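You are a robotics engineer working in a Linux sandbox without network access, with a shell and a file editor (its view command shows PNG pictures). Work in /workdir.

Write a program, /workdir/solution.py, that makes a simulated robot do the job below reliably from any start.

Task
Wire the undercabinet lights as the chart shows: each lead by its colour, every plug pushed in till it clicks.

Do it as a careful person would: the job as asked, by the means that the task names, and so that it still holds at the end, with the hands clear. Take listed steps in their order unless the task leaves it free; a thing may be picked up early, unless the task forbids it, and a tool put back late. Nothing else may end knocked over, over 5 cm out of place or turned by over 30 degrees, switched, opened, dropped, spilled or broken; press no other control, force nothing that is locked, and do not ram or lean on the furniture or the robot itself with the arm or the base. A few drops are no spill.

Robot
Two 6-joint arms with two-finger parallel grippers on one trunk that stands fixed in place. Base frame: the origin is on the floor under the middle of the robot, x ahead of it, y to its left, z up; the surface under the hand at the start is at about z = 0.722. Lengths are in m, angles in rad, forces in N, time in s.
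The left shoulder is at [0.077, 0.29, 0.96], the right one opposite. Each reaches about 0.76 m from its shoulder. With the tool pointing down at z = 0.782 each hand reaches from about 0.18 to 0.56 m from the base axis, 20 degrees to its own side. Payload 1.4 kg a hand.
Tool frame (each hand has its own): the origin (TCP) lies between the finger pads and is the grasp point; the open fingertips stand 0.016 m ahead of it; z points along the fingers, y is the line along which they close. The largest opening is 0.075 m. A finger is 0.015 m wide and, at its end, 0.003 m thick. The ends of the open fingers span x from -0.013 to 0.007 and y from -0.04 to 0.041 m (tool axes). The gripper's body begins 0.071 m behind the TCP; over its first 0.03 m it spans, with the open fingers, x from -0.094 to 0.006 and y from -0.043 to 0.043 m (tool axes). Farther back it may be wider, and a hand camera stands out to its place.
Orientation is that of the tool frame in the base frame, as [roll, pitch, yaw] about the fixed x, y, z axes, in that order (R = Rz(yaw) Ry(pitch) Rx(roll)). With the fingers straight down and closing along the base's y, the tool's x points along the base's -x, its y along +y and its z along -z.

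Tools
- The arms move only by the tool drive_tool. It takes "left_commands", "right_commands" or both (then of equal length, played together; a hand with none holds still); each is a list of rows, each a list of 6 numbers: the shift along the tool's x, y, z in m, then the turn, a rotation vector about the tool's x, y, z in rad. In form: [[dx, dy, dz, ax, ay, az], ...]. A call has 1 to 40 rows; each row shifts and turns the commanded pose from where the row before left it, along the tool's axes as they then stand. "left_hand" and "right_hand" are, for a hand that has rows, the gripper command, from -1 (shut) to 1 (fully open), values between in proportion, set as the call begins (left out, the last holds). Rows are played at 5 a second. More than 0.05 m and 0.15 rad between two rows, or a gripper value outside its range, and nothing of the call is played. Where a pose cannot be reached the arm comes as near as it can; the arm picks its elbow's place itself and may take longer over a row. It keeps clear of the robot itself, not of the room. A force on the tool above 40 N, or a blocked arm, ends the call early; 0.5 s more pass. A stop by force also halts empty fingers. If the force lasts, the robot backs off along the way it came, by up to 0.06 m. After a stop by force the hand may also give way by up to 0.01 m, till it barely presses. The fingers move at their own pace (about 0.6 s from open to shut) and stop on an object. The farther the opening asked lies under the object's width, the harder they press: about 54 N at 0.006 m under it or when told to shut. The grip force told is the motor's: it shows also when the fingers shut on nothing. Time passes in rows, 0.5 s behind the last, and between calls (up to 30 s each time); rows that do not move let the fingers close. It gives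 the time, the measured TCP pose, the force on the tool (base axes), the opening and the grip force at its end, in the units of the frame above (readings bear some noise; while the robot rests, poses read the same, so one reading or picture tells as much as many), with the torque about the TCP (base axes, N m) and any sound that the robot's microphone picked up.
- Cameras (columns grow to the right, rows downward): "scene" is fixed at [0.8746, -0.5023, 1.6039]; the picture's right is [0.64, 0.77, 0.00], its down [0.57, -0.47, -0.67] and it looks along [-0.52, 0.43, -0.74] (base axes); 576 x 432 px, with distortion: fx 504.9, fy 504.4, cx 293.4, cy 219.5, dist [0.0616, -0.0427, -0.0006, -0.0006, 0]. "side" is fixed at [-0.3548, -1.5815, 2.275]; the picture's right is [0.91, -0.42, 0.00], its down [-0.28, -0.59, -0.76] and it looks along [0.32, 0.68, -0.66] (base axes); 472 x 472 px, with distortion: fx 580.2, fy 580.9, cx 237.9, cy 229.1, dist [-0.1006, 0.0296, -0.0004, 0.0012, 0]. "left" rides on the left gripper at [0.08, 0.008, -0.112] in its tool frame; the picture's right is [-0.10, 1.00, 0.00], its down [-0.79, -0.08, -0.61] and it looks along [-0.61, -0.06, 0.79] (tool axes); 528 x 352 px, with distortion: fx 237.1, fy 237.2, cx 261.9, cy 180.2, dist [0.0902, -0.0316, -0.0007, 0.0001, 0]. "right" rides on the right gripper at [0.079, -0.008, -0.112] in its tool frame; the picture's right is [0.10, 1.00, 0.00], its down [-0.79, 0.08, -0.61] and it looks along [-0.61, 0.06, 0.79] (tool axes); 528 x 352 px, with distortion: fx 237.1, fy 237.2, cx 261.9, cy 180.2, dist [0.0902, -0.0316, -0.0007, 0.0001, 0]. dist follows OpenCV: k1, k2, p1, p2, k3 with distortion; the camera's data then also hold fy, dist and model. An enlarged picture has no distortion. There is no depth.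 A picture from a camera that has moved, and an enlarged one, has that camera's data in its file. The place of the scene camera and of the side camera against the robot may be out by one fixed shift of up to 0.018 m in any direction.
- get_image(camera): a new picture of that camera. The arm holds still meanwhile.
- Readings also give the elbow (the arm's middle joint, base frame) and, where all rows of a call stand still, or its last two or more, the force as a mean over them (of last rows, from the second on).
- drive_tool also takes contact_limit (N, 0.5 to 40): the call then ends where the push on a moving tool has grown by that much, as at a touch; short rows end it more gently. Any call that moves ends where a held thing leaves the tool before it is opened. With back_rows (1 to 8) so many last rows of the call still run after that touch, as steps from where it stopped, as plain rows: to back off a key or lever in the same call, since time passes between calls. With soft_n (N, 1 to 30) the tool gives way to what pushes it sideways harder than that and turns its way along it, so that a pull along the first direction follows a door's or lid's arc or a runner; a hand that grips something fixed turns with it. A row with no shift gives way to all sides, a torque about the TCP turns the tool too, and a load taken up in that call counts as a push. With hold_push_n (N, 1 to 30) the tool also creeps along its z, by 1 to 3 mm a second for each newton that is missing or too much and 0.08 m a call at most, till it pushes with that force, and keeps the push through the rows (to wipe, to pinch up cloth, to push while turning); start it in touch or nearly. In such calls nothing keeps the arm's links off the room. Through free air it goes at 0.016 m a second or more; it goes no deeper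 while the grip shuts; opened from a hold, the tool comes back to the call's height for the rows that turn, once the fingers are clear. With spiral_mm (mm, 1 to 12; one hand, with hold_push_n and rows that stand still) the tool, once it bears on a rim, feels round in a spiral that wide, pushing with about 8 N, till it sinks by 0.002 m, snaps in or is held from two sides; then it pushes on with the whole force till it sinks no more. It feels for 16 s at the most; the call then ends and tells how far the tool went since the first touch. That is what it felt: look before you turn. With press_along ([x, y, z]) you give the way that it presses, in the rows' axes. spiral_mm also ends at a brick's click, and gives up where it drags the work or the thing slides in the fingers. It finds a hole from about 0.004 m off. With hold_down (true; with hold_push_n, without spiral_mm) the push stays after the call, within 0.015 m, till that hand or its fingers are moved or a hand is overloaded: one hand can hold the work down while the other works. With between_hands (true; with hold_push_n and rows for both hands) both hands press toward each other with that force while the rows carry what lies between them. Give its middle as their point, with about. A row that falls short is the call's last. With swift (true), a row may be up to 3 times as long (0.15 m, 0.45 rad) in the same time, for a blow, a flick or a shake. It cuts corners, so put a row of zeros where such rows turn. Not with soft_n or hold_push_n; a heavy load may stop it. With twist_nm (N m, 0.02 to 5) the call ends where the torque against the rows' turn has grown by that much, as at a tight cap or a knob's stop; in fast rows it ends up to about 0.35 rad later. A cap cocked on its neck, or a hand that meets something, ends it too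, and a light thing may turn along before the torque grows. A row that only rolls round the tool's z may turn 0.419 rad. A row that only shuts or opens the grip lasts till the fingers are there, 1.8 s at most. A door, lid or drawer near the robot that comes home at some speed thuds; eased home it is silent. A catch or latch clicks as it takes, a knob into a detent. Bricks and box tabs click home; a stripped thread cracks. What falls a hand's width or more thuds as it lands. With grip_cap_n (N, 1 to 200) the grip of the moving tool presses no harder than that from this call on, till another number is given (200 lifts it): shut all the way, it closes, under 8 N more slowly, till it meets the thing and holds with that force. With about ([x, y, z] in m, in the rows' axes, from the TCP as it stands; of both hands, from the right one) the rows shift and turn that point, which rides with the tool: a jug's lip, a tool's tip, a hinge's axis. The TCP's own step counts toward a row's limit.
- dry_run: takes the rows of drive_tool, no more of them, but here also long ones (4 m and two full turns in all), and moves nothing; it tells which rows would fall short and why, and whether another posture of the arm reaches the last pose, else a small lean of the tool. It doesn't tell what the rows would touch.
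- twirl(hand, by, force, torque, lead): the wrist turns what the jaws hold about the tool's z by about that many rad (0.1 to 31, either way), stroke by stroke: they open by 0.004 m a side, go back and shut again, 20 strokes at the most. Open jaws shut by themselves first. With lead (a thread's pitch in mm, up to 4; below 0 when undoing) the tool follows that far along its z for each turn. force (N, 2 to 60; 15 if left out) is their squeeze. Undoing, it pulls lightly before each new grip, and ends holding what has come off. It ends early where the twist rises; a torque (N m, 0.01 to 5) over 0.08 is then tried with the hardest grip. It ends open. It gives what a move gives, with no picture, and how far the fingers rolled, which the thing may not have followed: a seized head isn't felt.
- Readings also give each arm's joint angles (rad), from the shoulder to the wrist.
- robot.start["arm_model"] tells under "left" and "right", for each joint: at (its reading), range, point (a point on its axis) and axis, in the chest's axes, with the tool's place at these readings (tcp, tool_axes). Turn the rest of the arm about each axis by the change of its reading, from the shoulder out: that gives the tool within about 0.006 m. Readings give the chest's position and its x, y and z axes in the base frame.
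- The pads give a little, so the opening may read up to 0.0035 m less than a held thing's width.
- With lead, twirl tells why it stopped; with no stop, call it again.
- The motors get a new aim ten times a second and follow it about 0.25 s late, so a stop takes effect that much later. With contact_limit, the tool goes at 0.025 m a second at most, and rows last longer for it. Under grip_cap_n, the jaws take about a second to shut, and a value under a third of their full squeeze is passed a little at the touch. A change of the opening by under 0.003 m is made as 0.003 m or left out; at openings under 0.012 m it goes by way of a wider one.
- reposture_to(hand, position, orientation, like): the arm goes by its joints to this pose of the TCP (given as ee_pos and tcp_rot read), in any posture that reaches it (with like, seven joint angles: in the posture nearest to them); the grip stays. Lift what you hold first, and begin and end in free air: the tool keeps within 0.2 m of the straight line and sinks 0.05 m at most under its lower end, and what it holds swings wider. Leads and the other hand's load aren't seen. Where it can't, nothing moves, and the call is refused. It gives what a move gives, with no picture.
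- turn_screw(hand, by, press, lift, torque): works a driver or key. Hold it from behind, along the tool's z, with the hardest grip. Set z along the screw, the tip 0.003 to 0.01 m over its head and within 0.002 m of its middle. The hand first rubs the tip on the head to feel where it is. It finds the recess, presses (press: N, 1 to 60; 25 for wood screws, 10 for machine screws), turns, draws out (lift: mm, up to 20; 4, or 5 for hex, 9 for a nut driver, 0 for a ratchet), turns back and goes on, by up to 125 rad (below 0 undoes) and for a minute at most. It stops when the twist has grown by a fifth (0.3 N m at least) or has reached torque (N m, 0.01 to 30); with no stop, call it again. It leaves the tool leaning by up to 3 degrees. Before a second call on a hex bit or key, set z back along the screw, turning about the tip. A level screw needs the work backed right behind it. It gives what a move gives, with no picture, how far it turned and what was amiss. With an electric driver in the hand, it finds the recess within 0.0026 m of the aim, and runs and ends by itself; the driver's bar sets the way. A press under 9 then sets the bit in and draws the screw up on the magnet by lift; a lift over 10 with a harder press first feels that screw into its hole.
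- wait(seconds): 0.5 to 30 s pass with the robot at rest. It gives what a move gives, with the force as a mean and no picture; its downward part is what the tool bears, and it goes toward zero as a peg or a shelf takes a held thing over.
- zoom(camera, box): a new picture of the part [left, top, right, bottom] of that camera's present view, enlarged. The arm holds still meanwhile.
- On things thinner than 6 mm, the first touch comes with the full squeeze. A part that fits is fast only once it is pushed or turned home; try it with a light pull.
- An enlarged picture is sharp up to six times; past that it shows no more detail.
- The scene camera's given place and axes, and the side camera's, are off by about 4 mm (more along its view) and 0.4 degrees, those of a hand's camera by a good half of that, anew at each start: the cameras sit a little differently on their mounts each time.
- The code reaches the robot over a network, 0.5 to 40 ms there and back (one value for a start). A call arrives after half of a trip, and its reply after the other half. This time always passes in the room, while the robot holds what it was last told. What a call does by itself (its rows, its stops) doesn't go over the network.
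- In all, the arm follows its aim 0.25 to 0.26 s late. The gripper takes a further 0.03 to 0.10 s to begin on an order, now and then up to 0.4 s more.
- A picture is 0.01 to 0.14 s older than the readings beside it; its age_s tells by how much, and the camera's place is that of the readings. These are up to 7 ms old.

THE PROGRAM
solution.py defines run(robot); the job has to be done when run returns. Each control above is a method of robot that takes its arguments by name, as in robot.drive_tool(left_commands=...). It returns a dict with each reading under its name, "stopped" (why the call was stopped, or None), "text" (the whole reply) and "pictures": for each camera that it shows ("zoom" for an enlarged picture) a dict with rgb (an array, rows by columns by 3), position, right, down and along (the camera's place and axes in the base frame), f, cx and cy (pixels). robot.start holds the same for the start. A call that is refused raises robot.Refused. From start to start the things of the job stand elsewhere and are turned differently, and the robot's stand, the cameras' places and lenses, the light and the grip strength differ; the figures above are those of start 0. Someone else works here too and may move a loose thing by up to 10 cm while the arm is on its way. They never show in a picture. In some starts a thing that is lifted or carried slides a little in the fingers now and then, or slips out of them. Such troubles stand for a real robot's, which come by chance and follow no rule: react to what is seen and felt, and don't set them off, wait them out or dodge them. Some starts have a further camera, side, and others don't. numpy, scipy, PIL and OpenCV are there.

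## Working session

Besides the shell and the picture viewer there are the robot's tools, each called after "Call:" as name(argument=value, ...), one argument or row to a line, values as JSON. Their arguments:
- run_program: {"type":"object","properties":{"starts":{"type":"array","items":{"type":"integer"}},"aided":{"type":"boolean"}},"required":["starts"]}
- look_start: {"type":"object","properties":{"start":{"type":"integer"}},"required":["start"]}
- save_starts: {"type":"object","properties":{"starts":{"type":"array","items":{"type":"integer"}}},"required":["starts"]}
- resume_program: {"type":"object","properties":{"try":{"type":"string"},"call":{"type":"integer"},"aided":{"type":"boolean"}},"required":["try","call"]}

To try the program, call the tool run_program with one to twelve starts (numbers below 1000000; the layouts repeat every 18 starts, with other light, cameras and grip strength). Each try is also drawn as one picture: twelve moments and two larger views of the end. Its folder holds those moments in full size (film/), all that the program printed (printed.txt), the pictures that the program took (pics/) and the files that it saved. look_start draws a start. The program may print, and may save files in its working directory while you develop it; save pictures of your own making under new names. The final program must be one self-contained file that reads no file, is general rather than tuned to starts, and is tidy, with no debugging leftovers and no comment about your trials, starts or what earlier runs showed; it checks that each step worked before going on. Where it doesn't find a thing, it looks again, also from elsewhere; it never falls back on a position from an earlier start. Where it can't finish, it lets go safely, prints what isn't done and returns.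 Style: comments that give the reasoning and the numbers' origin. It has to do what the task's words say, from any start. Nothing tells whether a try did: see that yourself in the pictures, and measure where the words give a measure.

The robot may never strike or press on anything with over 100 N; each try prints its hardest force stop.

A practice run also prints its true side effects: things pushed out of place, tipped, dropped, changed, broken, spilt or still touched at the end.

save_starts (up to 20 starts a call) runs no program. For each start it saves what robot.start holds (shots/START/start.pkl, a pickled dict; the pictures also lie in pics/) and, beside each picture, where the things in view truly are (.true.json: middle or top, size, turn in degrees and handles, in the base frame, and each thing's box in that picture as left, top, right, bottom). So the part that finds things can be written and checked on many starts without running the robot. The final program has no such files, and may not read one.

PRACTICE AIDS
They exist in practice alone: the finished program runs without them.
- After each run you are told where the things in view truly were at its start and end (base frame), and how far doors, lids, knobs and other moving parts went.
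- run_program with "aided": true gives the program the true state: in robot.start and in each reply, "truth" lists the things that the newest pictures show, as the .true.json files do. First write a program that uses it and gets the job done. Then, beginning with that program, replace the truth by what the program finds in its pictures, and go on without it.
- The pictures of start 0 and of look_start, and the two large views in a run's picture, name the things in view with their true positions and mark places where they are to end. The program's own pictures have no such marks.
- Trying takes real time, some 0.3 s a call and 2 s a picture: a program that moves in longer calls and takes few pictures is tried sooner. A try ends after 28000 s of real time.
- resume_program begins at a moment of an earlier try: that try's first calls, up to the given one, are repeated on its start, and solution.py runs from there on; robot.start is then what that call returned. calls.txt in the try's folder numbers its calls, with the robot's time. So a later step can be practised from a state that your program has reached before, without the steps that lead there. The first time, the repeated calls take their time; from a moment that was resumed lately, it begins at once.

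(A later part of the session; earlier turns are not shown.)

```bash
cd /workdir && sed -n 1,420p src/e_job.py
```

```text
# ---------------------------------------------------------------------------
# Grips
# ---------------------------------------------------------------------------

LYING = BODY_HALF[2]  # the height of a plug's axis on the table
TOUCHING, SEATED = -BODY_HALF[0] - PIN_LENGTH, -BODY_HALF[0]  # x of a plug's middle at the face and when home
HOVER = 0.045  # how far from a grip the hand stops for its last look
OPENINGS = (0.032, 0.027, 0.022)  # the narrowest leaves 4 mm on either side of a plug
MOST_PUSH = 22  # beyond this the command leads the soft wrist so far that the arm counts as blocked


def at_socket(socket, x, roll=0.0):
    return pose((x, SOCKET_Y[socket], SOCKET_Z), turn([roll, 0, 0]))


def grip_on_plug(backward, pitch):
    """The tool's pose in the plug's frame. A forward grip has the camera on the cord's side.

    The fingertips end 1.5 mm above the plug's underside. In a forward grip they are 5 mm behind its
    middle, so that the fingers, which widen upward, stay clear of the socket's face.
    """
    tool = hand_pose((0, 0, 0), math.pi if backward else 0, pitch)
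    corners = place(tool, [(0.006, 0, 0.016), (-0.007, 0, 0.016)])
    along = 0 if backward else -0.005
    return shifted(tool, [along - corners[:, 0].mean(), 0, 0.0015 - LYING - corners[:, 2].min()])


def clear_of(boxes, tool, opening, margin):
    """Whether the fingers, with the gap between them, keep off the boxes, and the rest of the hand off the table too."""
    sections = np.vstack([np.linspace(FINGER_END, FINGER_ROOT, 9), FINGER_RACK])
    points = place(tool, [(x, y * (opening / 2 + thickness), z) for front, back, thickness, z in sections
                          for x in np.linspace(front, back, 7) for y in np.linspace(-1, 1, 9)])
    balls, radii = place(tool, HAND_BALLS[:, :3]), HAND_BALLS[:, 3]
    return (balls[:, 2] > radii).all() and all(
        gap_to_box(points, low - margin, high + margin).min() > 0 and (gap_to_box(balls, low, high) > radii).all()
        for low, high, *_ in boxes)


class Grips:
    """Chooses how an arm takes a plug. seated names the sockets that have their plug."""

    def __init__(self, arm, seated):
        self.arm = arm
        # A plug that is in, with its boot and the stiff start of its cord, bars the way to the table under it.
        self.boxes = BOXES + [(np.array([-0.05, SOCKET_Y[socket] - 0.008, 0]), np.array([0, SOCKET_Y[socket] + 0.008, 0.043]))
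                              for socket in seated]

    def hover(self, tool):
        """The pose before and after a grip: back along the fingers, or straight up where the robot is in the way."""
        back = tool @ pose((0, 0, -HOVER))
        return back if self.arm.reaches(back) else shifted(tool, (0, 0, HOVER))

    def possible(self, tool, opening=OPENINGS[-1]):
        return clear_of(self.boxes, tool, opening, 0.003) and self.arm.reaches(tool) and self.arm.reaches(self.hover(tool))

    def opening(self, tool, points):
        """The widest opening at which the fingertips come down inside of these table points and off the boxes."""
        tips = place(tool, (0, 0, 0.016))
        local = place(inverse(flat(*tips, hand_angles(tool)[0])), np.c_[points, np.zeros(len(points))])
        room = np.abs(local[np.abs(local[:, 0]) < 0.011, 1]).min(initial=1)
        return next((opening for opening in OPENINGS
                     if opening / 2 + 0.005 < room and clear_of(self.boxes, tool, opening, 0.003)), OPENINGS[-1])

    def rolls(self, socket, held):
        """The rolls about the plug's axis with which the arm can push it home, as (awkwardness, roll), the best first.

        Rolling the wrist toward the shoulder stretches the reach across the robot's middle. It also bends the
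        elbow, which is worth it: within 0.8 rad of straight, a millimetre of reach takes a wide swing of it.
        """
        arm, options = self.arm, []
        for roll in -SIDES[arm.side] * np.array([0, 0.15, 0.3, 0.45]):
            gate, home = (at_socket(socket, x, roll) @ inverse(held) for x in (-0.06, SEATED))
            pressed, joints = arm.pressing(home, place(home, held[:3, 3]), MOST_PUSH)
            # The fingers' hulls are about 2 mm too large at the front.
            if arm.reaches(gate, home, margin=0.1) and arm.allows(pressed, joints, 0.03) and clear_of(BOXES, home, 0.013, -0.002):
                options.append((abs(roll) + max(0, 0.8 - joints[ELBOW]), roll))
                if joints[ELBOW] > 0.8:
                    break
        return sorted(options)

    def roll(self, socket, held):
        options = self.rolls(socket, held)
        return options[0][1] if options else None

    def for_plugging(self, plug, socket):
        """The forward grip in which the plug can be picked up and then pushed in most easily, or None."""
        options = []
        for pitch in (0.45, 0.55, 0.37, 0.62):
            grip = grip_on_plug(False, pitch)
            if self.possible(upright(plug) @ grip):
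                options += [(awkwardness + 0.01 * len(options), pitch) for awkwardness, _ in self.rolls(socket, inverse(grip))[:1]]
            if options and min(options)[0] < 0.05:
                break
        return grip_on_plug(False, min(options)[1]) if options else None

    def for_turning(self, plug):
        """Any grip that reaches the plug, or None. A backward one suits a plug that points at the robot."""
        for backward in (True, False):
            for pitch in (-0.15, 0, -0.3, 0.15, 0.3, -0.45, 0.45, 0.6):
                grip = grip_on_plug(backward, pitch)
                if self.possible(upright(plug) @ grip):
                    return grip
        return None


def cord_at(cord, spot):
    """The cord's frame at its point nearest to spot, with x either way along it. None at a crossing or a speck."""
    nearest = cord[np.linalg.norm(cord - spot, axis=1).argmin()]
    piece = cord[np.linalg.norm(cord - nearest, axis=1) < 0.012]
    if len(piece) < 8:
        return None
    spreads, axes = np.linalg.eigh(np.cov(piece.T))
    return flat(*piece.mean(0), LYING, math.atan2(axes[1, 1], axes[0, 1])) if spreads[1] > 5 * spreads[0] else None


# ---------------------------------------------------------------------------
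# Pushing a plug in
# ---------------------------------------------------------------------------


def in_hand(arm, colour, held):
    """The plug's pose in the tool frame, from a close look, and that view. It may have slid in the fingers."""
    view = arm.look(place(arm.tool, held[:3, 3] + 0.008 * held[:3, 0]), 3.5)
    # A plug that is held by two edges shows its roll in the opening: 14 mm (cos + sin), less the pads' 1.1 mm.
    roll = float(np.interp(arm.width, (0.0135, 0.0172, 0.018, 0.0187), (0, 0.4, 0.52, 0.78)))
    moves = [(0, 0, 0)] + [(x, z, tilt) for x, z in ((0, 0), (-0.005, 0), (0.005, 0), (0, 0.004)) for tilt in (-0.3, 0, 0.3)]
    guesses = [rolled(held @ pose((x, 0, z), turn([0, tilt, 0])), angle) for x, z, tilt in moves for angle in {roll, -roll}]
    fit = fit_plug(View(view.picture, view.mount), colour, guesses, (0.002, 0.001, 0.002, 0.01 + roll / 4, 0.08, 0.01), True)
    say("inhand", mm(difference(fit.frame, held)), fit.count, round(fit.share, 2), arm.width); keep("held", view, [arm.tool @ fit.frame])  #D
    if fit.share < 0.45:
        raise Trouble("the %s plug isn't in the fingers as it should be" % colour)
    return upright(fit.frame, held[:3, 1]), view


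class Push:
    """One go at pushing a held plug into a socket. axis is the plug's pose with its middle at x = 0."""

    def __init__(self, arm, held, axis):
        self.arm, self.held, self.axis = arm, held, axis
        self.command, self.force = None, 0

    def tool_at(self, x):
        return shifted(self.axis, (x, 0, 0)) @ inverse(self.held)

    def report(self, text, plug=None):  #D
        say(text, mm(difference(self.arm.tool @ self.held if plug is None else plug, self.axis)), self.arm.force.round(1), extra(self.arm.reply))  #D

    def drive(self, commands):
        start = self.arm.read if self.command is None else self.command
        if self.arm.drive(commands, start=start, rest=1):
            self.command = commands[-1]
        else:  # a stop sets the command back to where the arm is
            self.command, self.force = None, 0

    def press(self, force, ahead=0.0005):
        """Change the push, with the unloaded aim a little ahead of where the plug has got to."""
        tool = self.tool_at((self.arm.tool @ self.held)[0, 3] + ahead)
        goal = self.arm.pressing(tool, place(tool, self.held[:3, 3]), force)[0]
        start, self.force = self.arm.read if self.command is None else self.command, force
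        self.drive([nudged(start, difference(goal, start) / 2), goal])
        self.report("push %.0f" % force)  #D

    def approach(self):
        """Bring the pin to the face in steps that all go forward, so that the joints' play stays taken up."""
        for x in (-0.036, -0.032, -0.029):
            self.arm.move(self.tool_at(x), rest=1)
        self.arm.learn(self.arm.look())
        self.report("gate2")  #D
        self.arm.move(self.tool_at(-0.026), self.tool_at(TOUCHING + 0.0024), rest=1)
        self.report("touch")  #D

    def find_hole(self):
        """Press lightly; if the pin stays on the face, rub it round about. Tells whether it has sunk in.

        The hole takes the pin from less than 1 mm off. Height is what the camera judges worst and where the
        arm is stiff, so the pin is rubbed up and down while a softer pull draws it to either side.
        """
        for size in (0, 0.0035, 0.005):
            self.press(2 if size == 0 else 6)
            self.press(4)
            if size and self.command is not None:
                phases = np.arange(1, 40) * 2 * math.pi / 39
                self.drive([shifted(self.command, size * np.array([0, 1.5 * math.sin(a), math.sin(5 * a)])) for a in phases])
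                self.report("rub")  #D
            self.press(6)
            self.press(8)
            plug = self.arm.measure(self.held)
            self.report("DEPTH %g" % size, plug)  #D
            if plug[0, 3] > TOUCHING + 0.002:  # it sinks about 4.5 mm before it meets the catch
                return True
        return False

    def press_home(self, last=MOST_PUSH):
        """Push ever harder, till a little past the click. Gives the last force."""
        while self.force < last:
            self.press(self.force + 2)
            if "snap" in self.arm.sounds:
                last = min(last, self.force + 4)
            if self.command is None:
                break
        return last

    def relax(self):
        for force in self.force * np.array([0.6, 0.25, 0]):
            if self.command is not None:
                self.press(force, min(-0.001, SEATED - (self.arm.tool @ self.held)[0, 3]))


# ---------------------------------------------------------------------------
# The job
# ---------------------------------------------------------------------------

SIDES = {"left": 1, "right": -1}
# TCP places (x, y on the arm's side) for looking over the table. From the first two the camera sees the
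# strip between the table's front and the board past the fingers; the others fill in and go farther afield.
OUTLOOKS = ((-0.165, 0.14), (-0.13, 0.45), (-0.19, 0.33), (-0.05, 0.4), (-0.165, -0.05), (-0.15, 0.6))


def find_board(robot):
    """The board's frame in the base frame. The median of three cameras outvotes one that an arm blinds."""
    frames = [locate_board(robot.start["pictures"][camera]).frame for camera in ("scene", "left", "right")]
    x, y, heading = np.median([(frame[0, 3], frame[1, 3], heading_of(frame)) for frame in frames], 0)
    return flat(x, y, TABLE_HEIGHT, heading)


def side_of(colour):
    return "left" if SOCKET_Y[CHART[colour][1]] > 0 else "right"


def nearest_distance(points, spot):
    return np.linalg.norm(np.reshape(points, (-1, 2)) - spot[:2], axis=1).min(initial=1)


class Sight:
    """What a look over the table showed: a lead's loose plugs, and the points under it and under the others."""

    def __init__(self, colour, seated):
        self.colour, self.plugs, self.own = colour, [], np.zeros((0, 2))
        self.others = np.reshape([(x, SOCKET_Y[socket]) for socket in seated for x in (-0.02, -0.035, -0.05)], (-1, 2))

    def add(self, view):
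        points = coloured_points(view)
        self.own = np.vstack([self.own, points.pop(self.colour)])
        self.others = np.vstack([self.others, *points.values()])

    def places(self):
        return [plug[:2, 3] for plug in self.plugs]

    def crowding(self, spot):
        """By how much the other leads come nearer to that spot than the 6 cm that fingers and a springing plug need."""
        return max(0, 0.06 - nearest_distance(self.others, spot))


class Job:
    def __init__(self, robot):
        self.robot = robot
        board = find_board(robot)
        say("board", show(board))  #D
        self.arms = {side: Arm(robot, side, board) for side in SIDES}
        self.calibrated = set()
        self.seated = {}  # the sockets that have their plug, with the force that pushed it home
        self.arm = None  # the arm at work
        self.held = None  # the pose, in its tool frame, of the plug that it carries

    @property
    def grips(self):
        return Grips(self.arm, self.seated)

    def open_sockets(self, colour):
        return [socket for socket in CHART[colour] if socket not in self.seated]

    # -- getting ready

    def park(self, arm):
        arm.travel(arm.from_base @ hand_pose((0.29, 0.45 * SIDES[arm.side], 0.93), 0.5 * SIDES[arm.side]))

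    def use(self, side):
        """Give the table to that arm."""
        if self.arm is not self.arms[side]:
            self.park(self.arms["left" if side == "right" else "right"])
            self.arm = self.arms[side]
        if side not in self.calibrated:
            self.calibrate()
            self.calibrated.add(side)

    def calibrate(self):
        """Learn the arm's errors from views of the board in postures like those of the job."""
        arm, sign = self.arm, SIDES[self.arm.side]
        pictures = [self.robot.start["pictures"][arm.side]]
        for y, heading in ((0.42, 0.3), (0.25, 0)):
            arm.travel(arm.from_base @ hand_pose((0.29, y * sign, 0.92), heading * sign), opening=MAX_OPENING)
            pictures.append(arm.look().picture)
        mount = mount_from_fingertips(pictures, arm.mount, arm.width)
        say("mount", None if mount is None else mm(difference(mount, arm.mount)))  #D
        arm.mount = arm.mount if mount is None else mount
        learnt = 0
        for x, y, z, heading, pitch in ((-0.12, 0.12, 0.2, 0, 0.1), (-0.11, 0.27, 0.14, -0.8, 0.2), (-0.09, 0.12, 0.13, 0.7, 0.1),
                                        (-0.07, 0.12, 0.11, 0, 0.45), (-0.06, 0.31, 0.11, -1.6, 0)):
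            arm.travel(arm.above(hand_pose((x, y * sign, z), heading * sign, pitch), z))
            learnt += arm.learn(arm.look())
        if learnt < 3:
            raise Trouble("the %s camera doesn't find the board" % arm.side)

    # -- finding plugs

    def close_view(self, around, magnify):
        """An enlarged view without the gripper and the plugs that are already in their sockets."""
        view = self.arm.look(around, magnify)
        view.hide_gripper(view.mount, self.arm.width)
        for socket in self.seated:
            view.hide(place(at_socket(socket, SEATED), box_corners(-BODY_HALF - 0.004, BODY_HALF + 0.004)))
        return view

    def spot(self, colour, near, magnify):
        """A close look at a plug that seems to lie about there. Gives its pose or None, and the view."""
        view = self.close_view(near[:3, 3], magnify)
        for rough in spot_plugs(view, colour) + [upright(near)]:
            if np.linalg.norm(rough[:3, 3] - near[:3, 3]) < 0.025:
                fit = fit_lying_plug(view, colour, rough)
                say("spot", colour, show(near)[[0, 1, 3]], show(fit.frame), fit.count, round(fit.share, 2)); keep("spot", view, [fit.frame], False)  #D
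                if fit.share > 0.5 and fit.count > 50:
                    return fit.frame, view
        say("no plug at", show(near)[[0, 1, 3]]); keep("gone", view, [], False)  #D
        return None, view

    def survey(self, colour):
        """Look over the arm's side of the table, and farther afield till all of the lead's loose plugs are seen."""
        arm, sight, count = self.arm, Sight(colour, self.seated), len(self.open_sockets(colour))
        for index, (x, y) in enumerate(OUTLOOKS):
            if index >= 2 and len(sight.plugs) >= count:
                break
            y *= SIDES[arm.side]
            arm.travel(arm.above(hand_pose((x, y, 0.28)), 0.28), opening=0)
            arm.learn(arm.look())
            view = self.close_view((x + 0.065, y, 0), 2)
            sight.add(view)
            keep("survey", view, [], False)  #D
            for rough in spot_plugs(view, colour):
                if len(sight.plugs) < count and nearest_distance(sight.places(), rough[:3, 3]) > 0.014:
                    plug = self.spot(colour, rough, 5)[0]
                    if plug is not None and nearest_distance(sight.places(), plug[:3, 3]) > 0.012:
                        sight.plugs.append(plug)
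        sight.plugs.sort(key=lambda plug: SIDES[arm.side] * plug[1, 3])
        say("SURVEY", colour, *[show(p) for p in sight.plugs], "truth", *truth_plugs(self.robot.last, arm, colour))  #D
        return sight

    # -- picking up and putting down

    def close_on(self, tool, opening):
        """Come down to that pose along the fingers' faces, but no lower than the table, and shut them."""
        up = np.array([0, 0, 1]) - tool[2, 1] * tool[:3, 1]
        tips = place(tool, [(x, y * (opening / 2 + 0.003), 0.016) for x in (0.006, -0.007) for y in (-1, 1)])
        tool = shifted(tool, up * max(0, -0.0005 - tips[:, 2].min()))
        arm, over = self.arm, shifted(tool, 0.016 * up)
        arm.move(over, step=0.015, rest=2, opening=opening)
        arm.settle(over)
        in_the_air = arm.force[2]
        arm.move(tool, step=0.008, rest=1)
        arm.settle(tool, in_the_air + 8)  # fingertips that press on the table can't slide shut
        arm.move(opening=0, rest=4)
        say("closed", arm.width, mm(difference(arm.tool, tool)), arm.force.round(1), opening)  #D

    def pick(self, colour, plug, choose):
        """Take a plug in the grip that choose gives for its pose. A close look from over it has the last word."""
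        arm = self.arm
        for _ in range(3):
            seen, grip = plug, choose(plug)
            if grip is None:
                raise Trouble("no grip suits the %s plug as it lies" % colour)
            arm.travel(self.grips.hover(upright(seen) @ grip), opening=OPENINGS[0])
            plug, view = self.spot(colour, seen, 2.5)
            if plug is None:
                raise Trouble("the %s plug isn't where it was seen" % colour)
            if plug[:3, 0] @ seen[:3, 0] > math.cos(0.35) and math.dist(plug[:3, 3], seen[:3, 3]) < 0.012:
                break
        view.hide(place(plug, box_corners(-BODY_HALF - 0.0015, BODY_HALF + 0.0015)))
        # The cord's twist may hold a plug on an edge. The fingers press it flat from 0.3 rad off; for the rest
        # the hand rolls with it.
        roll = np.sign(edge_roll(plug)) * np.clip(1.5 * (abs(edge_roll(plug)) - 0.15), 0, 0.5)
        say("edge roll", round(edge_roll(plug), 2), round(roll, 2))  #D
        plug = upright(plug)
        plug = next((rolled(plug, part * roll) for part in (1, 0.6) if self.grips.possible(rolled(plug, part * roll) @ grip)), plug)
        opening = self.grips.opening(plug @ grip, np.vstack(list(coloured_points(view).values())))
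        self.close_on(plug @ grip, min(opening, OPENINGS[1]) if abs(roll) > 0.2 else opening)
        # The opening reads 13 mm on the flat sides and 17 to 19 mm on two edges. A cord beside the plug adds 2 mm.
        if not (0.0115 < arm.width < 0.0142 or 0.0165 < arm.width < 0.0195):
            raise Trouble("the fingers closed on something other than the %s plug alone" % colour)
        self.held = inverse(arm.tool) @ plug
        self.held[1, 3] = 0  # the fingers centre it
        self.draw_clear()

    def draw_clear(self):
        """Draw the held plug out from under those in the sockets, which it would hook on its way up."""
        x, y, _ = place(self.arm.tool, self.held[:3, 3])
        goal = shifted(self.arm.tool, (-0.08 - x, 0, 0.004))
        if x > -0.08 and any(abs(y - SOCKET_Y[socket]) < 0.04 for socket in self.seated) and self.arm.reaches(goal):
            self.arm.move(goal, step=0.01, rest=0)

    def lost_end(self, sight):
        """Where the cord runs out of sight, over the table's edge or onto the board, as the pose of a plug."""
        known = sight.places() + [(-0.03, SOCKET_Y[socket]) for socket in CHART[sight.colour] if socket in self.seated]
        ends = []
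        for point in sight.own[::3]:
            around = sight.own[np.linalg.norm(sight.own - point, axis=1) < 0.03]
            if len(around) >= 20 and nearest_distance(known, point) > 0.07:
                ends.append((point, point - around.mean(0)))  # at an end the cord lies all to one side
        if not ends:
            raise Trouble("a %s plug and its cord are out of sight" % sight.colour)
        point, way = max(ends, key=lambda end: np.linalg.norm(end[1]))
        return flat(*point, LYING, math.atan2(way[1], way[0]))

    def pick_by_cord(self, sight, plug):
        """Take the cord as near as may be behind a plug that the fingers can't get at."""
        arm, behind = self.arm, place(plug, (-0.04, 0, 0))
        for spot in sorted(sight.own[::2], key=lambda point: math.dist(point, behind[:2])):
            free = nearest_distance(sight.others, spot) > 0.018 and nearest_distance(sight.places(), spot) > 0.034
            cord = cord_at(sight.own, spot) if free and spot[0] > TABLE_FRONT + 0.015 else None
            if cord is None or math.dist(spot, behind[:2]) > 0.12:
```

```bash
cd /workdir && sed -n 420,680p src/e_job.py
```

```text
            if cord is None or math.dist(spot, behind[:2]) > 0.12:
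                continue
            if cord[:3, 0] @ (plug[:3, 3] - cord[:3, 3]) < 0:
                cord = cord @ flat(0, 0, 0, math.pi)
            grip = self.grips.for_turning(cord)
            if grip is not None:
                break
        else:
            raise Trouble("no grip reaches a %s plug or its cord" % sight.colour)
        arm.travel(self.grips.hover(cord @ grip), opening=OPENINGS[0])
        view = self.close_view(cord[:3, 3], 2)
        points = coloured_points(view)[sight.colour]
        keep("cord", view, [cord], False)  #D
        again = cord_at(points, cord[:2, 3]) if nearest_distance(points, cord[:3, 3]) < 0.03 else None
        if again is None:
            raise Trouble("the %s cord doesn't lie as it was seen" % sight.colour)
        # A cord is thin, so the fingertips go right down to the table.
        tool = shifted(cord, again[:3, 3] - cord[:3, 3] - [0, 0, 0.0015]) @ grip
        self.close_on(tool, self.grips.opening(tool, sight.others))
        if not 0.001 < arm.width < 0.006:
            raise Trouble("the fingers didn't close on the %s cord alone" % sight.colour)
        self.held = inverse(arm.tool) @ flat(*plug[:2, 3], LYING, heading_of(plug))
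        self.draw_clear()

    def set_down(self, goal):
        arm, tool = self.arm, shifted(goal, [0, 0, 0.002]) @ inverse(self.held)
        arm.move(shifted(tool, [0, 0, 0.015]))
        arm.move(tool, step=0.008)
        arm.grip(OPENINGS[1])
        self.held = None
        arm.move(shifted(arm.tool, [0, 0, 0.03]), rest=0)

    # -- turning plugs toward the board

    def landing(self, sight, way, cost):
        """The cheapest place where the held plug can be set down so that it can then be plugged in.

        The wrist's roll lets a backward grip bring the pin to about 1 rad from straight away from the
        shoulder, and no nearer; way tells to which side.
        """
        arm, socket = self.arm, self.open_sockets(sight.colour)[0]
        spots = [np.array([x, SIDES[arm.side] * y]) for x in (-0.11, -0.085, -0.135) for y in np.arange(0.04, 0.5, 0.03)]
        for spot in sorted(spots, key=lambda spot: cost(spot) + 0.1 * abs(spot[0] + 0.11) + sight.crowding(spot)):
            for offset in (0, 1.0, 1.15, 1.3, 1.45):
                goal = flat(*spot, LYING, arm.azimuth(spot) + way * offset)
                if self.grips.possible(goal @ inverse(self.held), OPENINGS[1]) and self.grips.for_plugging(goal, socket) is not None:
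                    say("landing", show(goal), way)  #D
                    return goal
        raise Trouble("there is no place to turn the %s plug" % sight.colour)

    def swing(self, sight, way):
        """Turn a whole lead round: lift it by the held plug till it hangs, and lay it out toward way along y.

        The cord springs back to a U, so one plug can't be turned alone. Hanging, the U turns with the hand;
        the other plug comes down 0.13 to 0.2 m from the held one and then points at the board too.
        """
        arm = self.arm

        def cost(spot):
            """Near the sockets, with the other plug on free table and well away from the table's ends."""
            others = spot[1] - way * np.array([0.13, 0.165, 0.2])
            return 0.1 * abs(spot[1]) + np.mean([0.5 * sight.crowding((-0.06, y)) + max(0, abs(y) - 0.45) for y in others])

        goal = self.landing(sight, way, cost)
        tool = goal @ inverse(self.held)
        for x, z in itertools.product((-0.12, -0.1, -0.075), (0.48, 0.46)):  # a lead hangs 0.44 m from a level plug
            top = np.array([x, goal[1, 3] - 0.14 * way, z])
            azimuth = arm.azimuth(top)
            first = np.clip(arm.angles(arm.tool)[0], azimuth - 1.8, azimuth + 1.8)
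            last = azimuth + wrapped(arm.angles(tool)[0] - azimuth)
            if arm.reaches(arm.leaning_out(top, first, 0.85), arm.leaning_out(top, last, 0.85), margin=0.02):
                break
        else:
            raise Trouble("the %s arm can't lift the %s lead high enough" % (arm.side, sight.colour))
        arm.move(arm.above(arm.tool, 0.07), arm.leaning_out((arm.tool[:3, 3] + top) / 2, first, 0.25),
                 arm.leaning_out(top, first, 0.85), arm.leaning_out(top, last, 0.85), step=0.02, rest=8)
        snap(self.robot, "hang"); say("hang", showh(arm.tool), *truth_plugs(self.robot.last, arm, sight.colour))  #D
        low = arm.above(tool, 0.1)
        # Drawing back as the other plug touches down tips it over toward the board.
        arm.move(arm.leaning_out(top - [0.04, 0, 0.14], last, 0.5), low, step=0.02)
        self.set_down(goal)

    def shift(self, sight, plug):
        """Carry the held plug to a free place within the cord's easy reach of its other end."""
        arm = self.arm
        ends = [(-0.04, SOCKET_Y[socket]) for socket in CHART[sight.colour] if socket in self.seated]
        anchor = (ends + [other[:2, 3] for other in sight.plugs if other is not plug] + [plug[:2, 3]])[0]
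        pointing = wrapped(heading_of(plug) - arm.azimuth(plug[:3, 3]))
        way = np.sign(pointing if abs(pointing) < 2.4 else plug[1, 3] - anchor[1]) or 1
        goal = self.landing(sight, way, lambda spot: 0.1 * math.dist(spot, plug[:2, 3]) + max(0, abs(math.dist(spot, anchor) - 0.18) - 0.06))
        arm.travel(arm.above(goal @ inverse(self.held), 0.06), 0.09)
        self.set_down(goal)

    # -- plugging in

    def line_up(self, colour, socket):
        """Stop with the pin 17 mm before the socket, and look at both from there."""
        arm, roll = self.arm, self.grips.roll(socket, self.held)
        if roll is not None:
            for x in (-0.062, -0.054, -0.047, -0.041):
                arm.move(at_socket(socket, x, roll) @ inverse(self.held), rest=1 + (x == -0.041))
            arm.learn(arm.look())
            self.held, view = in_hand(arm, colour, self.held)
            rolls = [option[1] for option in self.grips.rolls(socket, self.held)]
            roll = roll if roll in rolls else next(iter(rolls), None)
        if roll is None:
            raise Trouble("the %s arm can't push into %s in this grip" % (arm.side, socket))
        hole = fit_socket(view, socket)
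        say("hole", socket, roll, ((hole.frame[:3, 3] - at_socket(socket, 0)[:3, 3]) * 1e3).round(2), hole.share)  #D
        axis = pose(hole.frame[:3, 3], turn([roll, 0, 0])) if hole.share > 0.5 else at_socket(socket, 0, roll)
        # Colour bleeds outward in a picture, so the plug seems about 1 mm nearer, and so higher, than it is.
        return Push(arm, self.held, shifted(axis, (0, 0, 0.0009)))

    def plug_in(self, colour, socket):
        arm = self.arm
        before = at_socket(socket, -0.07, self.grips.roll(socket, self.held) or 0) @ inverse(self.held)
        arm.move(arm.above(arm.tool, 0.08), arm.above(before, 0.08), rest=0)
        for _ in range(3):
            push = self.line_up(colour, socket)
            arm.sounds = ""
            push.approach()
            force = push.press_home() if push.find_hole() else MOST_PUSH
            push.relax()
            plug = arm.measure(self.held)
            push.report("SEATED %s" % socket if "snap" in arm.sounds else "MISSED %s" % socket, plug)  #D
            if "snap" in arm.sounds or plug[0, 3] > SEATED - 0.001:
                self.seated[socket] = force
                self.let_go()
                return self.make_sure(colour, socket)
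            arm.move(push.tool_at(-0.035), push.tool_at(-0.06), step=0.008)
        raise Trouble("the %s plug doesn't go into %s" % (colour, socket))

    def let_go(self):
        self.arm.grip(OPENINGS[1])
        self.held = None
        self.arm.move(self.grips.hover(self.arm.tool), step=0.015, rest=0)

    def inspect(self, colour, socket):
        """Look down on a socket. Gives its plug's pose, or None; an open hole is noted as still to be done."""
        arm, home = self.arm, at_socket(socket, SEATED)
        arm.travel(arm.above(hand_pose((-0.07, home[1, 3], CRUISE_HEIGHT), 0, 0.1), CRUISE_HEIGHT), opening=0.06)
        arm.learn(arm.look())
        view = arm.look(home[:3, 3], 3.5)
        view.hide_gripper(view.mount, arm.width)
        guesses = [rolled(shifted(home, (-out, 0, 0)), roll) for out in (0, 0.005) for roll in (0, 0.4, -0.4, 0.78)]
        fit = fit_plug(view, colour, guesses, (0.003, 0.0005, 0.0003, 0.2, 0.03, 0.03))
        say("INSPECT", socket, mm(difference(fit.frame, home)), round(fit.share, 2), "hole", fit_socket(view, socket).share, "truth", *truth_plugs(self.robot.last, arm, colour)); keep("check", view, [fit.frame])  #D
        if fit.share > 0.45:
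            return fit.frame
        if fit_socket(view, socket).share > 0.5:
            del self.seated[socket]
        return None

    def make_sure(self, colour, socket):
        """See that the plug's body is up against the face, and take it anew and push again if it isn't."""
        arm = self.arm
        for _ in range(2):
            plug = self.inspect(colour, socket)
            if plug is None or plug[0, 3] > SEATED - 0.0003:
                return
            held = inverse(grip_on_plug(False, 0.55))
            push = Push(arm, held, at_socket(socket, 0, self.grips.roll(socket, held) or 0))
            arm.move(self.grips.hover(push.tool_at(plug[0, 3])), opening=OPENINGS[1])
            arm.learn(arm.look())
            self.close_on(push.tool_at(plug[0, 3]), OPENINGS[1])
            arm.sounds = ""
            push.press_home(self.seated[socket])
            push.relax()
            self.let_go()

    # -- a lead

    def advance(self, colour, by_cord):
        """Look at a lead and take the next step with it."""
        self.use(side_of(colour))
        sockets, sight = self.open_sockets(colour), self.survey(colour)
        plugs = sight.plugs
        facing_robot = len(sockets) == 2 and len(plugs) > 0 and np.mean([plug[0, 0] for plug in plugs]) < -0.5
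        if not by_cord and not facing_robot:
            for plug, socket in zip(plugs, sockets):
                if self.grips.for_plugging(plug, socket) is not None:
                    self.pick(colour, plug, lambda lying: self.grips.for_plugging(lying, socket))
                    return self.plug_in(colour, socket)
        # Seen along its pin, a plug has the other to its left or right; the swing lays it out past that one.
        outward = SIDES[self.arm.side]
        ways = [-outward] * len(plugs)
        if len(plugs) == 2:
            ways = [-np.sign(place(inverse(upright(plug)), other[:3, 3])[1]) for plug, other in (plugs, plugs[::-1])]
        for way, plug in sorted(zip(ways, plugs), key=lambda entry: entry[0] * outward):
            if not by_cord and self.grips.for_turning(plug) is not None:
                self.pick(colour, plug, self.grips.for_turning)
                # Lifting the whole lead also fetches back an end that is out of sight.
                return self.swing(sight, way) if facing_robot or len(plugs) < len(sockets) else self.shift(sight, plug)
        plug = plugs[0] if plugs else self.lost_end(sight)
        say("BY CORD", show(plug))  #D
        self.pick_by_cord(sight, plug)
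        self.shift(sight, plug)

    def recover(self):
        """Put down what is still held, midway between the table's front and the board, and raise the hand."""
        arm = self.arm
        try:
            if self.held is not None and arm.grip(0) > 0.001:
                plug = arm.tool @ self.held
                arm.move(shifted(arm.tool, (min(0, -0.05 - plug[0, 3]), 0, 0)), step=0.01, rest=0)
                goal = flat(-0.11, plug[1, 3], LYING, heading_of(plug))
                arm.travel(arm.above(goal @ inverse(self.held), 0.06), 0.07)
                self.set_down(goal)
        except Trouble:
            pass  # then it is let go where it is
        self.held = None
        arm.grip(max(arm.width, OPENINGS[1]))
        arm.drive([shifted(arm.read, (0, 0, np.clip(CRUISE_HEIGHT - arm.tool[2, 3], 0, 0.06)))])

    def attempt(self, step, *arguments):
        """Run a step, and tell whether it went through."""
        try:
            step(*arguments)
            return True
        except (Trouble, self.robot.Refused) as trouble:
            print("Trying anew:", trouble)
            say("TROUBLE", trouble); snap(self.robot, "trouble")  #D
            if self.arm is not None:
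                self.recover()
            return False

    def wire(self, colour):
        """A lead takes three steps if all goes well. After two mishaps in a row it is moved by its cord."""
        mishaps = 0
        for _ in range(9):
            if self.open_sockets(colour):
                mishaps = 0 if self.attempt(self.advance, colour, mishaps % 3 == 2) else mishaps + 1

    def review(self, colour):
        self.use(side_of(colour))
        for socket in CHART[colour]:
            if socket in self.seated:
                self.make_sure(colour, socket)

    def run(self):
        # On each side the lead with the inner sockets goes first, so that the other is laid over its loop.
        order = sorted(CHART, key=lambda colour: (side_of(colour), abs(SOCKET_Y[CHART[colour][1]])))
        for _ in range(2):
            for colour in order:
                self.wire(colour)
            for colour in order[::-1]:
                self.attempt(self.review, colour)
            if len(self.seated) == len(SOCKET_Y):
                break
            break  #D
        if self.arm is not None:
            self.attempt(self.park, self.arm)
        missing = ["%s in %s" % (colour, socket) for colour in CHART for socket in self.open_sockets(colour)]
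        print("Not done: " + ", ".join(missing) if missing else "All eight plugs are in.")
        say("END", missing, CALLS); snap(self.robot, "end")  #D


def run(robot):
    robot = Counted(robot)  #D
    Job(robot).run()
```

```bash
cd /workdir && cat src/a_geom.py src/d_arm.py
```

```text
import itertools
import math

import cv2
import numpy as np
from scipy.spatial.transform import Rotation

# ---------------------------------------------------------------------------
# The job and its parts
# ---------------------------------------------------------------------------
# All planning is in the board's frame: x = 0 is the plane of the socket faces,
# with +x into the sockets, y = 0 is the dimmer's middle and z = 0 the table.
# The parts' sizes were measured in close pictures from many sides.

# The chart, row by row. The dimmer's socket is named first.
CHART = {
    "red": ("DIMMER IN", "DRIVER OUT"),
    "blue": ("DIMMER B", "SINK"),
    "green": ("DIMMER C", "RANGE"),
    "yellow": ("DIMMER A", "BAR"),
}
SOCKET_Y = {
    "DRIVER OUT": 0.2397, "SINK": 0.145, "DIMMER IN": 0.069, "DIMMER A": 0.023,
    "DIMMER B": -0.023, "DIMMER C": -0.069, "RANGE": -0.145, "BAR": -0.233,
}
SOCKET_Z, SOCKET_RADIUS = 0.0351, 0.0031
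# Boxes as (low corner, high corner, edge radius): four white units, the black
# driver, and the brown board under them.
UNIT_SPANS = [(-0.095, 0.095), (0.1068, 0.183), (-0.183, -0.1068), (-0.271, -0.1948), (0.1948, 0.2842)]
UNIT_TOP = 0.0555
BOXES = [(np.array([0, a, 0.0178]), np.array([0.0862, b, UNIT_TOP]), 0.0042) for a, b in UNIT_SPANS]
BOXES.append((np.array([-0.0193, -0.2781, 0]), np.array([0.1297, 0.292, 0.0168]), 0.001))
DRIVER, BOARD = 4, 5

# A plug's frame: origin in the middle of its coloured body, x toward the pin.
BODY_HALF = np.array([0.0139, 0.00686, 0.00686])
BODY_EDGE_RADIUS = 0.0025
PIN_LENGTH = BOOT_LENGTH = 0.010
PIN_RADIUS = 0.0028
BOOT_RADII = (0.00436, 0.00288)  # at the body and at the cord
CORD_RADIUS = 0.002

TABLE_HEIGHT = 0.722  # in the base frame, as the task gives it
TABLE_FRONT = -0.24

# ---------------------------------------------------------------------------
# Geometry. A pose is a 4 x 4 matrix; a twist is a shift and a rotation vector.
# ---------------------------------------------------------------------------


def turn(vector):
    return cv2.Rodrigues(np.asarray(vector, float))[0]


def rotation_vector(matrix):
    return cv2.Rodrigues(np.ascontiguousarray(matrix))[0].ravel()


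def pose(position=(0, 0, 0), rotation=np.eye(3)):
    result = np.eye(4)
    result[:3, :3], result[:3, 3] = rotation, position
    return result


def inverse(frame):
    return pose(-frame[:3, :3].T @ frame[:3, 3], frame[:3, :3].T)


def place(frame, points):
    return np.asarray(points, float) @ frame[:3, :3].T + frame[:3, 3]


def shifted(frame, shift):
    return pose(frame[:3, 3] + shift, frame[:3, :3])


def nudged(frame, twist):
    """The frame shifted, and turned about its own origin, along the outer axes."""
    return pose(frame[:3, 3] + twist[:3], turn(twist[3:]) @ frame[:3, :3])


def difference(goal, frame):
    """The twist that nudges frame onto goal."""
    angle = Rotation.from_matrix(goal[:3, :3] @ frame[:3, :3].T).as_rotvec()
    return np.r_[goal[:3, 3] - frame[:3, 3], angle]


def box_corners(low, high):
    return np.array(list(itertools.product(*zip(low, high))))


def gap_to_box(points, low, high):
    return np.linalg.norm(np.maximum(np.maximum(low - points, points - high), 0), axis=-1)


def wrapped(angle):
    return (angle + math.pi) % (2 * math.pi) - math.pi


def flat(x, y, z, heading):
    return pose((x, y, z), turn([0, 0, heading]))


def heading_of(frame):
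    return math.atan2(frame[1, 0], frame[0, 0])


FINGERS_DOWN = np.diag([-1.0, 1.0, -1.0])


def hand_pose(position, heading=0.0, pitch=0.0, roll=0.0):
    """A tool pose. At heading 0 its camera is on the robot's side; pitch leans the fingers forward."""
    return pose(position, turn([0, 0, heading]) @ turn([roll, 0, 0]) @ turn([0, -pitch, 0]) @ FINGERS_DOWN)


def hand_angles(frame):
    heading, roll, tilt = Rotation.from_matrix(frame[:3, :3] @ FINGERS_DOWN).as_euler("ZXY")
    return np.array([heading, -tilt, roll])


# ---------------------------------------------------------------------------
# An arm: its kinematics, what its camera has taught about its errors, its moves
# ---------------------------------------------------------------------------


class Trouble(Exception):
    """A step didn't work out; the job looks again and tries anew."""


JOINTS = [0, 1, 3, 4, 5, 6]  # the readings list seven joints, of which the third is fixed
ELBOW = 2  # among the six that move; it reads 0 when straight
MAX_OPENING = 0.075
CRUISE_HEIGHT = 0.11  # of the TCP; the fingertips then clear the units by 4 cm

# The true tool pose is the read one plus errors, which are learnt from pictures of the board. With their
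# spread before any picture: joint zero offsets, joint sag per metre of lever, the board's place and turn
# against the shoulder, the camera's turn on its mount, a rest that changes as the arm moves, and the
# readings' noise, which is new after each move.
OFFSETS, SAG, SHIFT, TILT, MOUNT, REST, NOISE = (
    slice(a, b) for a, b in ((0, 6), (6, 12), (12, 15), (15, 18), (18, 21), (21, 27), (27, 33)))
ERROR_SPREAD = np.array([0.05] * 6 + [0.08] * 6 + [0.02, 0.02, 0.01] + [0.015, 0.015, 0.05] + [0.005] * 3
                        + [0.001] * 3 + [0.004] * 3 + [0.001] * 6)

# The robot's own shoulder slab in the base frame, and balls (centre, radius) in the tool frame that cover the
# camera, the gripper's body and the wrist. They match the poses that dry_run tells as falling short.
SLAB = np.array([[-0.2, -0.6, 0.75], [0.155, 0.6, 0.85]])
HAND_BALLS = np.array([(0.08, 0, -0.112, 0.038), (-0.044, 0, -0.10, 0.058), (-0.044, 0, -0.17, 0.058)])

# N m per rad of each joint, from how far the joints give way under a push.
STIFFNESS = np.array([330, 330, 330, 13, 12.5, 12.5])


class Arm:
    def __init__(self, robot, side, board):
        self.robot, self.side, self.to_base, self.from_base = robot, side, board, inverse(board)
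        start = robot.start
        model = start["arm_model"][side]
        chest = self.from_base @ pose(start["chest position"], np.array(start["chest axes"]).T)
        self.zero, self.limits = np.array(model["at"])[JOINTS], np.array(model["range"])[JOINTS]
        self.points = place(chest, np.array(model["point"])[JOINTS])
        self.axes = np.array(model["axis"])[JOINTS] @ chest[:3, :3].T
        self.axes /= np.linalg.norm(self.axes, axis=1, keepdims=True)
        self.home = chest @ pose(model["tcp"], np.array(model["tool_axes"]).T)
        self.home[:3, :3] = Rotation.from_matrix(self.home[:3, :3]).as_matrix()
        self.errors, self.doubt = np.zeros(len(ERROR_SPREAD)), np.diag(ERROR_SPREAD ** 2)
        self.joints, self.sounds = self.zero, ""
        self.take(start)
        self.mount = inverse(self.read) @ self.from_base @ camera_pose(start["pictures"][side])

    # -- kinematics

    def chain(self, joints):
        """The tool pose that these joint angles would read as, and its Jacobian."""
        rotation, shift, axes, points = np.eye(3), np.zeros(3), [], []
        for axis, point, angle in zip(self.axes, self.points, joints - self.zero):
            axes.append(rotation @ axis)
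            points.append(rotation @ point + shift)
            rotation = rotation @ turn(axis * angle)
            shift = points[-1] - rotation @ point
        tool = pose(shift, rotation) @ self.home
        return tool, np.vstack([np.cross(axes, tool[:3, 3] - np.array(points)).T, np.transpose(axes)])

    def solve(self, reading, joints):
        """Joint angles near the given ones at which the tool reads so, or None."""
        for _ in range(30):
            tool, jacobian = self.chain(joints)
            miss = np.r_[reading[:3, 3] - tool[:3, 3], rotation_vector(reading[:3, :3] @ tool[:3, :3].T)]
            if np.abs(miss).max() < 2e-4:
                return joints
            step = np.linalg.solve(jacobian.T @ jacobian + 1e-5 * np.eye(6), jacobian.T @ miss)
            joints = joints + step * min(1, 0.5 / np.abs(step).max())
        return None

    def guess(self, tool):
        """A posture to start solving from: the start's, swung toward the tool and rolled to its heading."""
        azimuth, joints = self.azimuth(tool[:3, 3]), self.zero.copy()
        swing = azimuth - self.azimuth(self.home[:3, 3])
        joints[0] += swing * self.axes[0, 2]
        joints[5] += (self.angles(tool)[0] - self.angles(self.home)[0] - swing) * self.axes[5, 2]
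        return joints

    def azimuth(self, position):
        return math.atan2(position[1] - self.points[0, 1], position[0] - self.points[0, 0])

    def angles(self, tool):
        """Heading, pitch and roll, with the heading counted the way that the wrist can get there."""
        angles, azimuth = hand_angles(tool), self.azimuth(tool[:3, 3])
        angles[0] = azimuth + wrapped(angles[0] - azimuth)
        return angles

    # -- errors

    def error_at(self, joints):
        """The twist from the read to the true tool pose, and how it depends on the errors."""
        tool, jacobian = self.chain(joints)
        lever = jacobian[2]
        arm = np.cross(np.eye(3), tool[:3, 3] - self.points[1]).T
        slope = np.hstack([jacobian, jacobian * lever, np.eye(6)[:, :3], np.vstack([arm, np.eye(3)]),
                           np.vstack([np.zeros((3, 3)), tool[:3, :3]]), np.eye(6), jacobian])
        bent = self.chain(joints + self.errors[OFFSETS] + self.errors[SAG] * lever)[0]
        return difference(nudged(bent, slope[:, SHIFT.start:] @ self.errors[SHIFT.start:]), tool), slope

    def reading_for(self, tool, joints=None):
        """What the arm reads when the tool is truly at that pose, and its joints there (None if out of reach)."""
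        if joints is None:
            joints = self.guess(tool)
        reading = tool
        for _ in range(3):
            reading = nudged(tool, -self.error_at(joints)[0])
            joints = self.solve(reading, joints)
            if joints is None:
                break
        return reading, joints

    def allows(self, reading, joints, margin):
        """Whether the joints are margin rad inside their ranges, and the hand is clear of the robot."""
        if joints is None or (joints < self.limits[:, 0] + margin).any() or (joints > self.limits[:, 1] - margin).any():
            return False
        balls = place(self.to_base @ reading, HAND_BALLS[:, :3])
        return bool((gap_to_box(balls, *SLAB) > HAND_BALLS[:, 3] + 0.1 * margin).all())

    def reaches(self, *tools, margin=0.06):
        return all(self.allows(*self.reading_for(tool), margin) for tool in tools)

    def pressing(self, tool, point, force):
        """The command, and its joints, that makes the tool push along x at that point with that force.

        The wrist is far softer than the shoulder, so a command straight ahead would tip the plug and jam it.
        Each joint is instead aimed beyond its place by the torque that the push takes, over its stiffness.
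        """
        reading, joints = self.reading_for(tool)
        if joints is None:
            return reading, None
        unloaded, jacobian = self.chain(joints)
        push = np.array([force, 0, 0])
        joints = joints + jacobian.T @ np.r_[push, np.cross(point - tool[:3, 3], push)] / STIFFNESS
        return nudged(reading, difference(self.chain(joints)[0], unloaded)), joints

    def take(self, reply):
        """Take over the readings of a reply."""
        self.reply, before = reply, self.joints
        self.joints = np.array(reply[self.side + "_joint angles"])[JOINTS]
        self.read = self.from_base @ pose(reply[self.side + "_ee_pos"],
                                          Rotation.from_euler("xyz", reply[self.side + "_tcp_rot"]).as_matrix())
        self.width = reply[self.side + "_width"]
        self.force = self.from_base[:3, :3] @ reply[self.side + "_contact_force"]
        keep = np.ones(len(self.errors))
        keep[REST] = math.exp(-np.linalg.norm(self.joints - before) / 0.6)  # the rest holds only nearby
        keep[NOISE] = np.array_equal(self.joints, before)
        self.errors = self.errors * keep
        self.doubt = self.doubt * np.outer(keep, keep) + np.diag((1 - keep ** 2) * ERROR_SPREAD ** 2)
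        self.tool = nudged(self.read, self.error_at(self.joints)[0])

    # -- looking

    def look(self, around=None, magnify=3):
        """A picture from the hand's camera; with around, an enlarged one about that point."""
        if around is None:
            picture = self.robot.get_image(camera=self.side)["pictures"][self.side]
        else:
            whole = self.robot.start["pictures"][self.side]
            size = np.array(whole["rgb"].shape[1::-1])
            middle = View(whole, self.tool @ self.mount).pixels(around)
            corner = np.clip(middle - size / magnify / 2, 0, size - size / magnify)
            box = [int(value) for value in (*corner, *(corner + size / magnify))]
            picture = self.robot.zoom(camera=self.side, box=box)["pictures"]["zoom"]
        # An enlarged picture may come with axes of its own.
        given = self.from_base @ camera_pose(picture)
        own = pose(self.mount[:3, 3], self.read[:3, :3].T @ given[:3, :3])
        view = View(picture, self.tool @ own)
        view.picture, view.mount = picture, own
        view.width = self.width  #D
        return view

    def learn(self, view):
        """Fit the board in a view taken at the present pose and update the errors (a Kalman step)."""
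        view.hide_gripper(view.mount, self.width)
        slope = self.error_at(self.joints)[1]
        covariance = slope @ self.doubt @ slope.T
        # Fit the board's place against the tool, so that the twist is about the TCP, like the errors'.
        about = pose(self.tool[:3, 3])
        spread = view.focal[0] * math.sqrt(np.trace(covariance[3:, 3:]) + np.trace(covariance[:3, :3]) / 0.2 ** 2)
        starts = [np.eye(4)]
        if spread > 6:
            cameras = [view.camera @ pose((0, 0, nearer), turn([0, 0, spin]))
                       for spin in (-0.08, -0.04, 0, 0.04, 0.08) for nearer in (-0.02, 0, 0.02)]
            starts += [view.camera @ inverse(camera) for _, camera in match_board(view, cameras, 0.22)[:3]]
        reaches = (12, 8, 5, 3, 2) if spread > 6 else (6, 4, 2.5, 2)
        fit = max((fit_board(view, about, covariance, reaches, start @ about, inverse(about)) for start in starts),
                  key=lambda fit: fit.count)
        if fit.count < 60 or fit.share < 0.45:
            say('learn failed', fit.count, round(fit.share, 2)); keep('nolearn', view)  #D
            return False
        twist = difference(about @ inverse(fit.frame) @ self.tool, self.tool)
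        say('learn', fit.count, round(fit.share, 2), round(spread, 1), mm(twist))  #D
        gain = self.doubt @ slope.T @ np.linalg.inv(covariance)
        goal = nudged(self.tool, twist)
        self.doubt = self.doubt - gain @ (covariance - fit.covariance) @ gain.T
        for _ in range(3):  # the model is slightly curved, so the step is repeated on what is left
            self.errors = self.errors + gain @ difference(goal, self.tool)
            self.take(self.reply)
        view.camera = self.tool @ view.mount
        return True

    def measure(self, held):
        """A held plug's pose by a picture alone; under load the arm bends beyond what its joints read."""
        before = self.errors, self.doubt
        self.doubt = self.doubt.copy()
        self.doubt[REST, REST] += np.diag([0.003] * 3 + [0.01] * 3) ** 2
        self.learn(self.look())
        plug = self.tool @ held
        self.errors, self.doubt = before
        self.take(self.reply)
        return plug

    # -- moving

    def path(self, goals, step):
        """The readings, one a row, that lead through the goals in straight lines.

        Where a line leaves the arm's reach, the joints take the direct way to its next point in reach.
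        """
        readings, joints, last = [], self.joints, self.tool
        for goal in goals:
            first, second = self.angles(last), self.angles(goal)
            way = goal[:3, 3] - last[:3, 3]
            count = max(1, math.ceil(max(np.linalg.norm(way) / step, np.linalg.norm(second - first) / 0.12)))
            skipped = 0
            for part in np.arange(1, count + 1) / count:
                tool = hand_pose(last[:3, 3] + part * way, *(first + part * (second - first)))
                reading, ahead = self.reading_for(tool, joints)
                if not self.allows(reading, ahead, 0):
                    skipped += 2
                    continue
                readings += [self.chain(joints + (ahead - joints) * k / (skipped + 1))[0] for k in range(1, skipped + 1)]
                readings.append(reading)
                joints, skipped = ahead, 0
            if skipped:
                raise Trouble("a place is out of the %s arm's reach" % self.side)
            last = goal
        return readings

    def drive(self, readings, opening=None, rest=2, start=None, **options):
        """Go through the readings. The rows begin at the read pose, so the command keeps its lead over it."""
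        rows, last = [], self.read if start is None else start
        for reading in readings:
            twist = difference(reading, last)
            count = 1 + int(max(np.linalg.norm(twist[:3]) / 0.045, np.linalg.norm(twist[3:]) / 0.14))
            for _ in range(count):
                rows.append((twist.reshape(2, 3) @ last[:3, :3] / count).ravel().tolist())
                last = nudged(last, twist / count)
        rows += [[0.0] * 6] * rest
        if opening is not None:
            options[self.side + "_hand"] = 2 * opening / MAX_OPENING - 1
        for first in range(0, len(rows), 40):
            self.take(self.robot.drive_tool(**{self.side + "_commands": rows[first:first + 40]}, **options))
            self.sounds += "".join(line for line in self.reply["text"].splitlines() if "heard" in line)
            if self.reply["stopped"]:
                say("STOPPED", extra(self.reply))  #D
                return False
        return True

    def move(self, *goals, step=0.025, **options):
        if not self.drive(self.path(goals, step), **options):
            raise Trouble("the %s arm was stopped: %s" % (self.side, self.reply["stopped"]))

    def settle(self, goal, support=math.inf):
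        """Take out the soft joints' lag, unless something bears the hand up with over support newtons."""
        for _ in range(3):
            miss = difference(goal, self.tool)
            if self.force[2] > support or np.linalg.norm(miss[:3]) < 0.0015 and np.linalg.norm(miss[3:]) < 0.02:
                break
            self.move(nudged(self.tool, 0.85 * miss), rest=1)

    def grip(self, opening):
        """Set the fingers, and tell where they have stopped."""
        self.drive([], opening, rest=4)
        return self.width

    def above(self, tool, height):
        """A pose in reach over the tool at that height or more, leaning differently where it must."""
        heading, pitch, _ = self.angles(tool)
        spot = np.array([*tool[:2, 3], max(height, tool[2, 3])])
        azimuth = self.azimuth(spot)
        for inward in (0, 0.03, -0.03, 0.06):
            for lean in (0, 0.15, -0.15, 0.3, -0.3, 0.45, -0.45, 0.6):
                raised = hand_pose(spot - inward * np.array([math.cos(azimuth), math.sin(azimuth), 0]), heading, pitch + lean)
                if self.reaches(raised, margin=0.02):
                    return raised
        raise Trouble("the %s arm finds no way up" % self.side)

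    def leaning_out(self, position, heading, lean):
        """A tool pose with the fingers leant away from the shoulder, which lets the hand rise higher."""
        azimuth = self.azimuth(position)
        tilt = turn(lean * np.array([math.sin(azimuth), -math.cos(azimuth), 0]))
        return pose(position, tilt @ hand_pose(position, heading)[:3, :3])

    def travel(self, goal, height=CRUISE_HEIGHT, **options):
        """Go up, across and down."""
        self.move(self.above(self.tool, height), self.above(goal, height), goal, step=0.035, **options)
```

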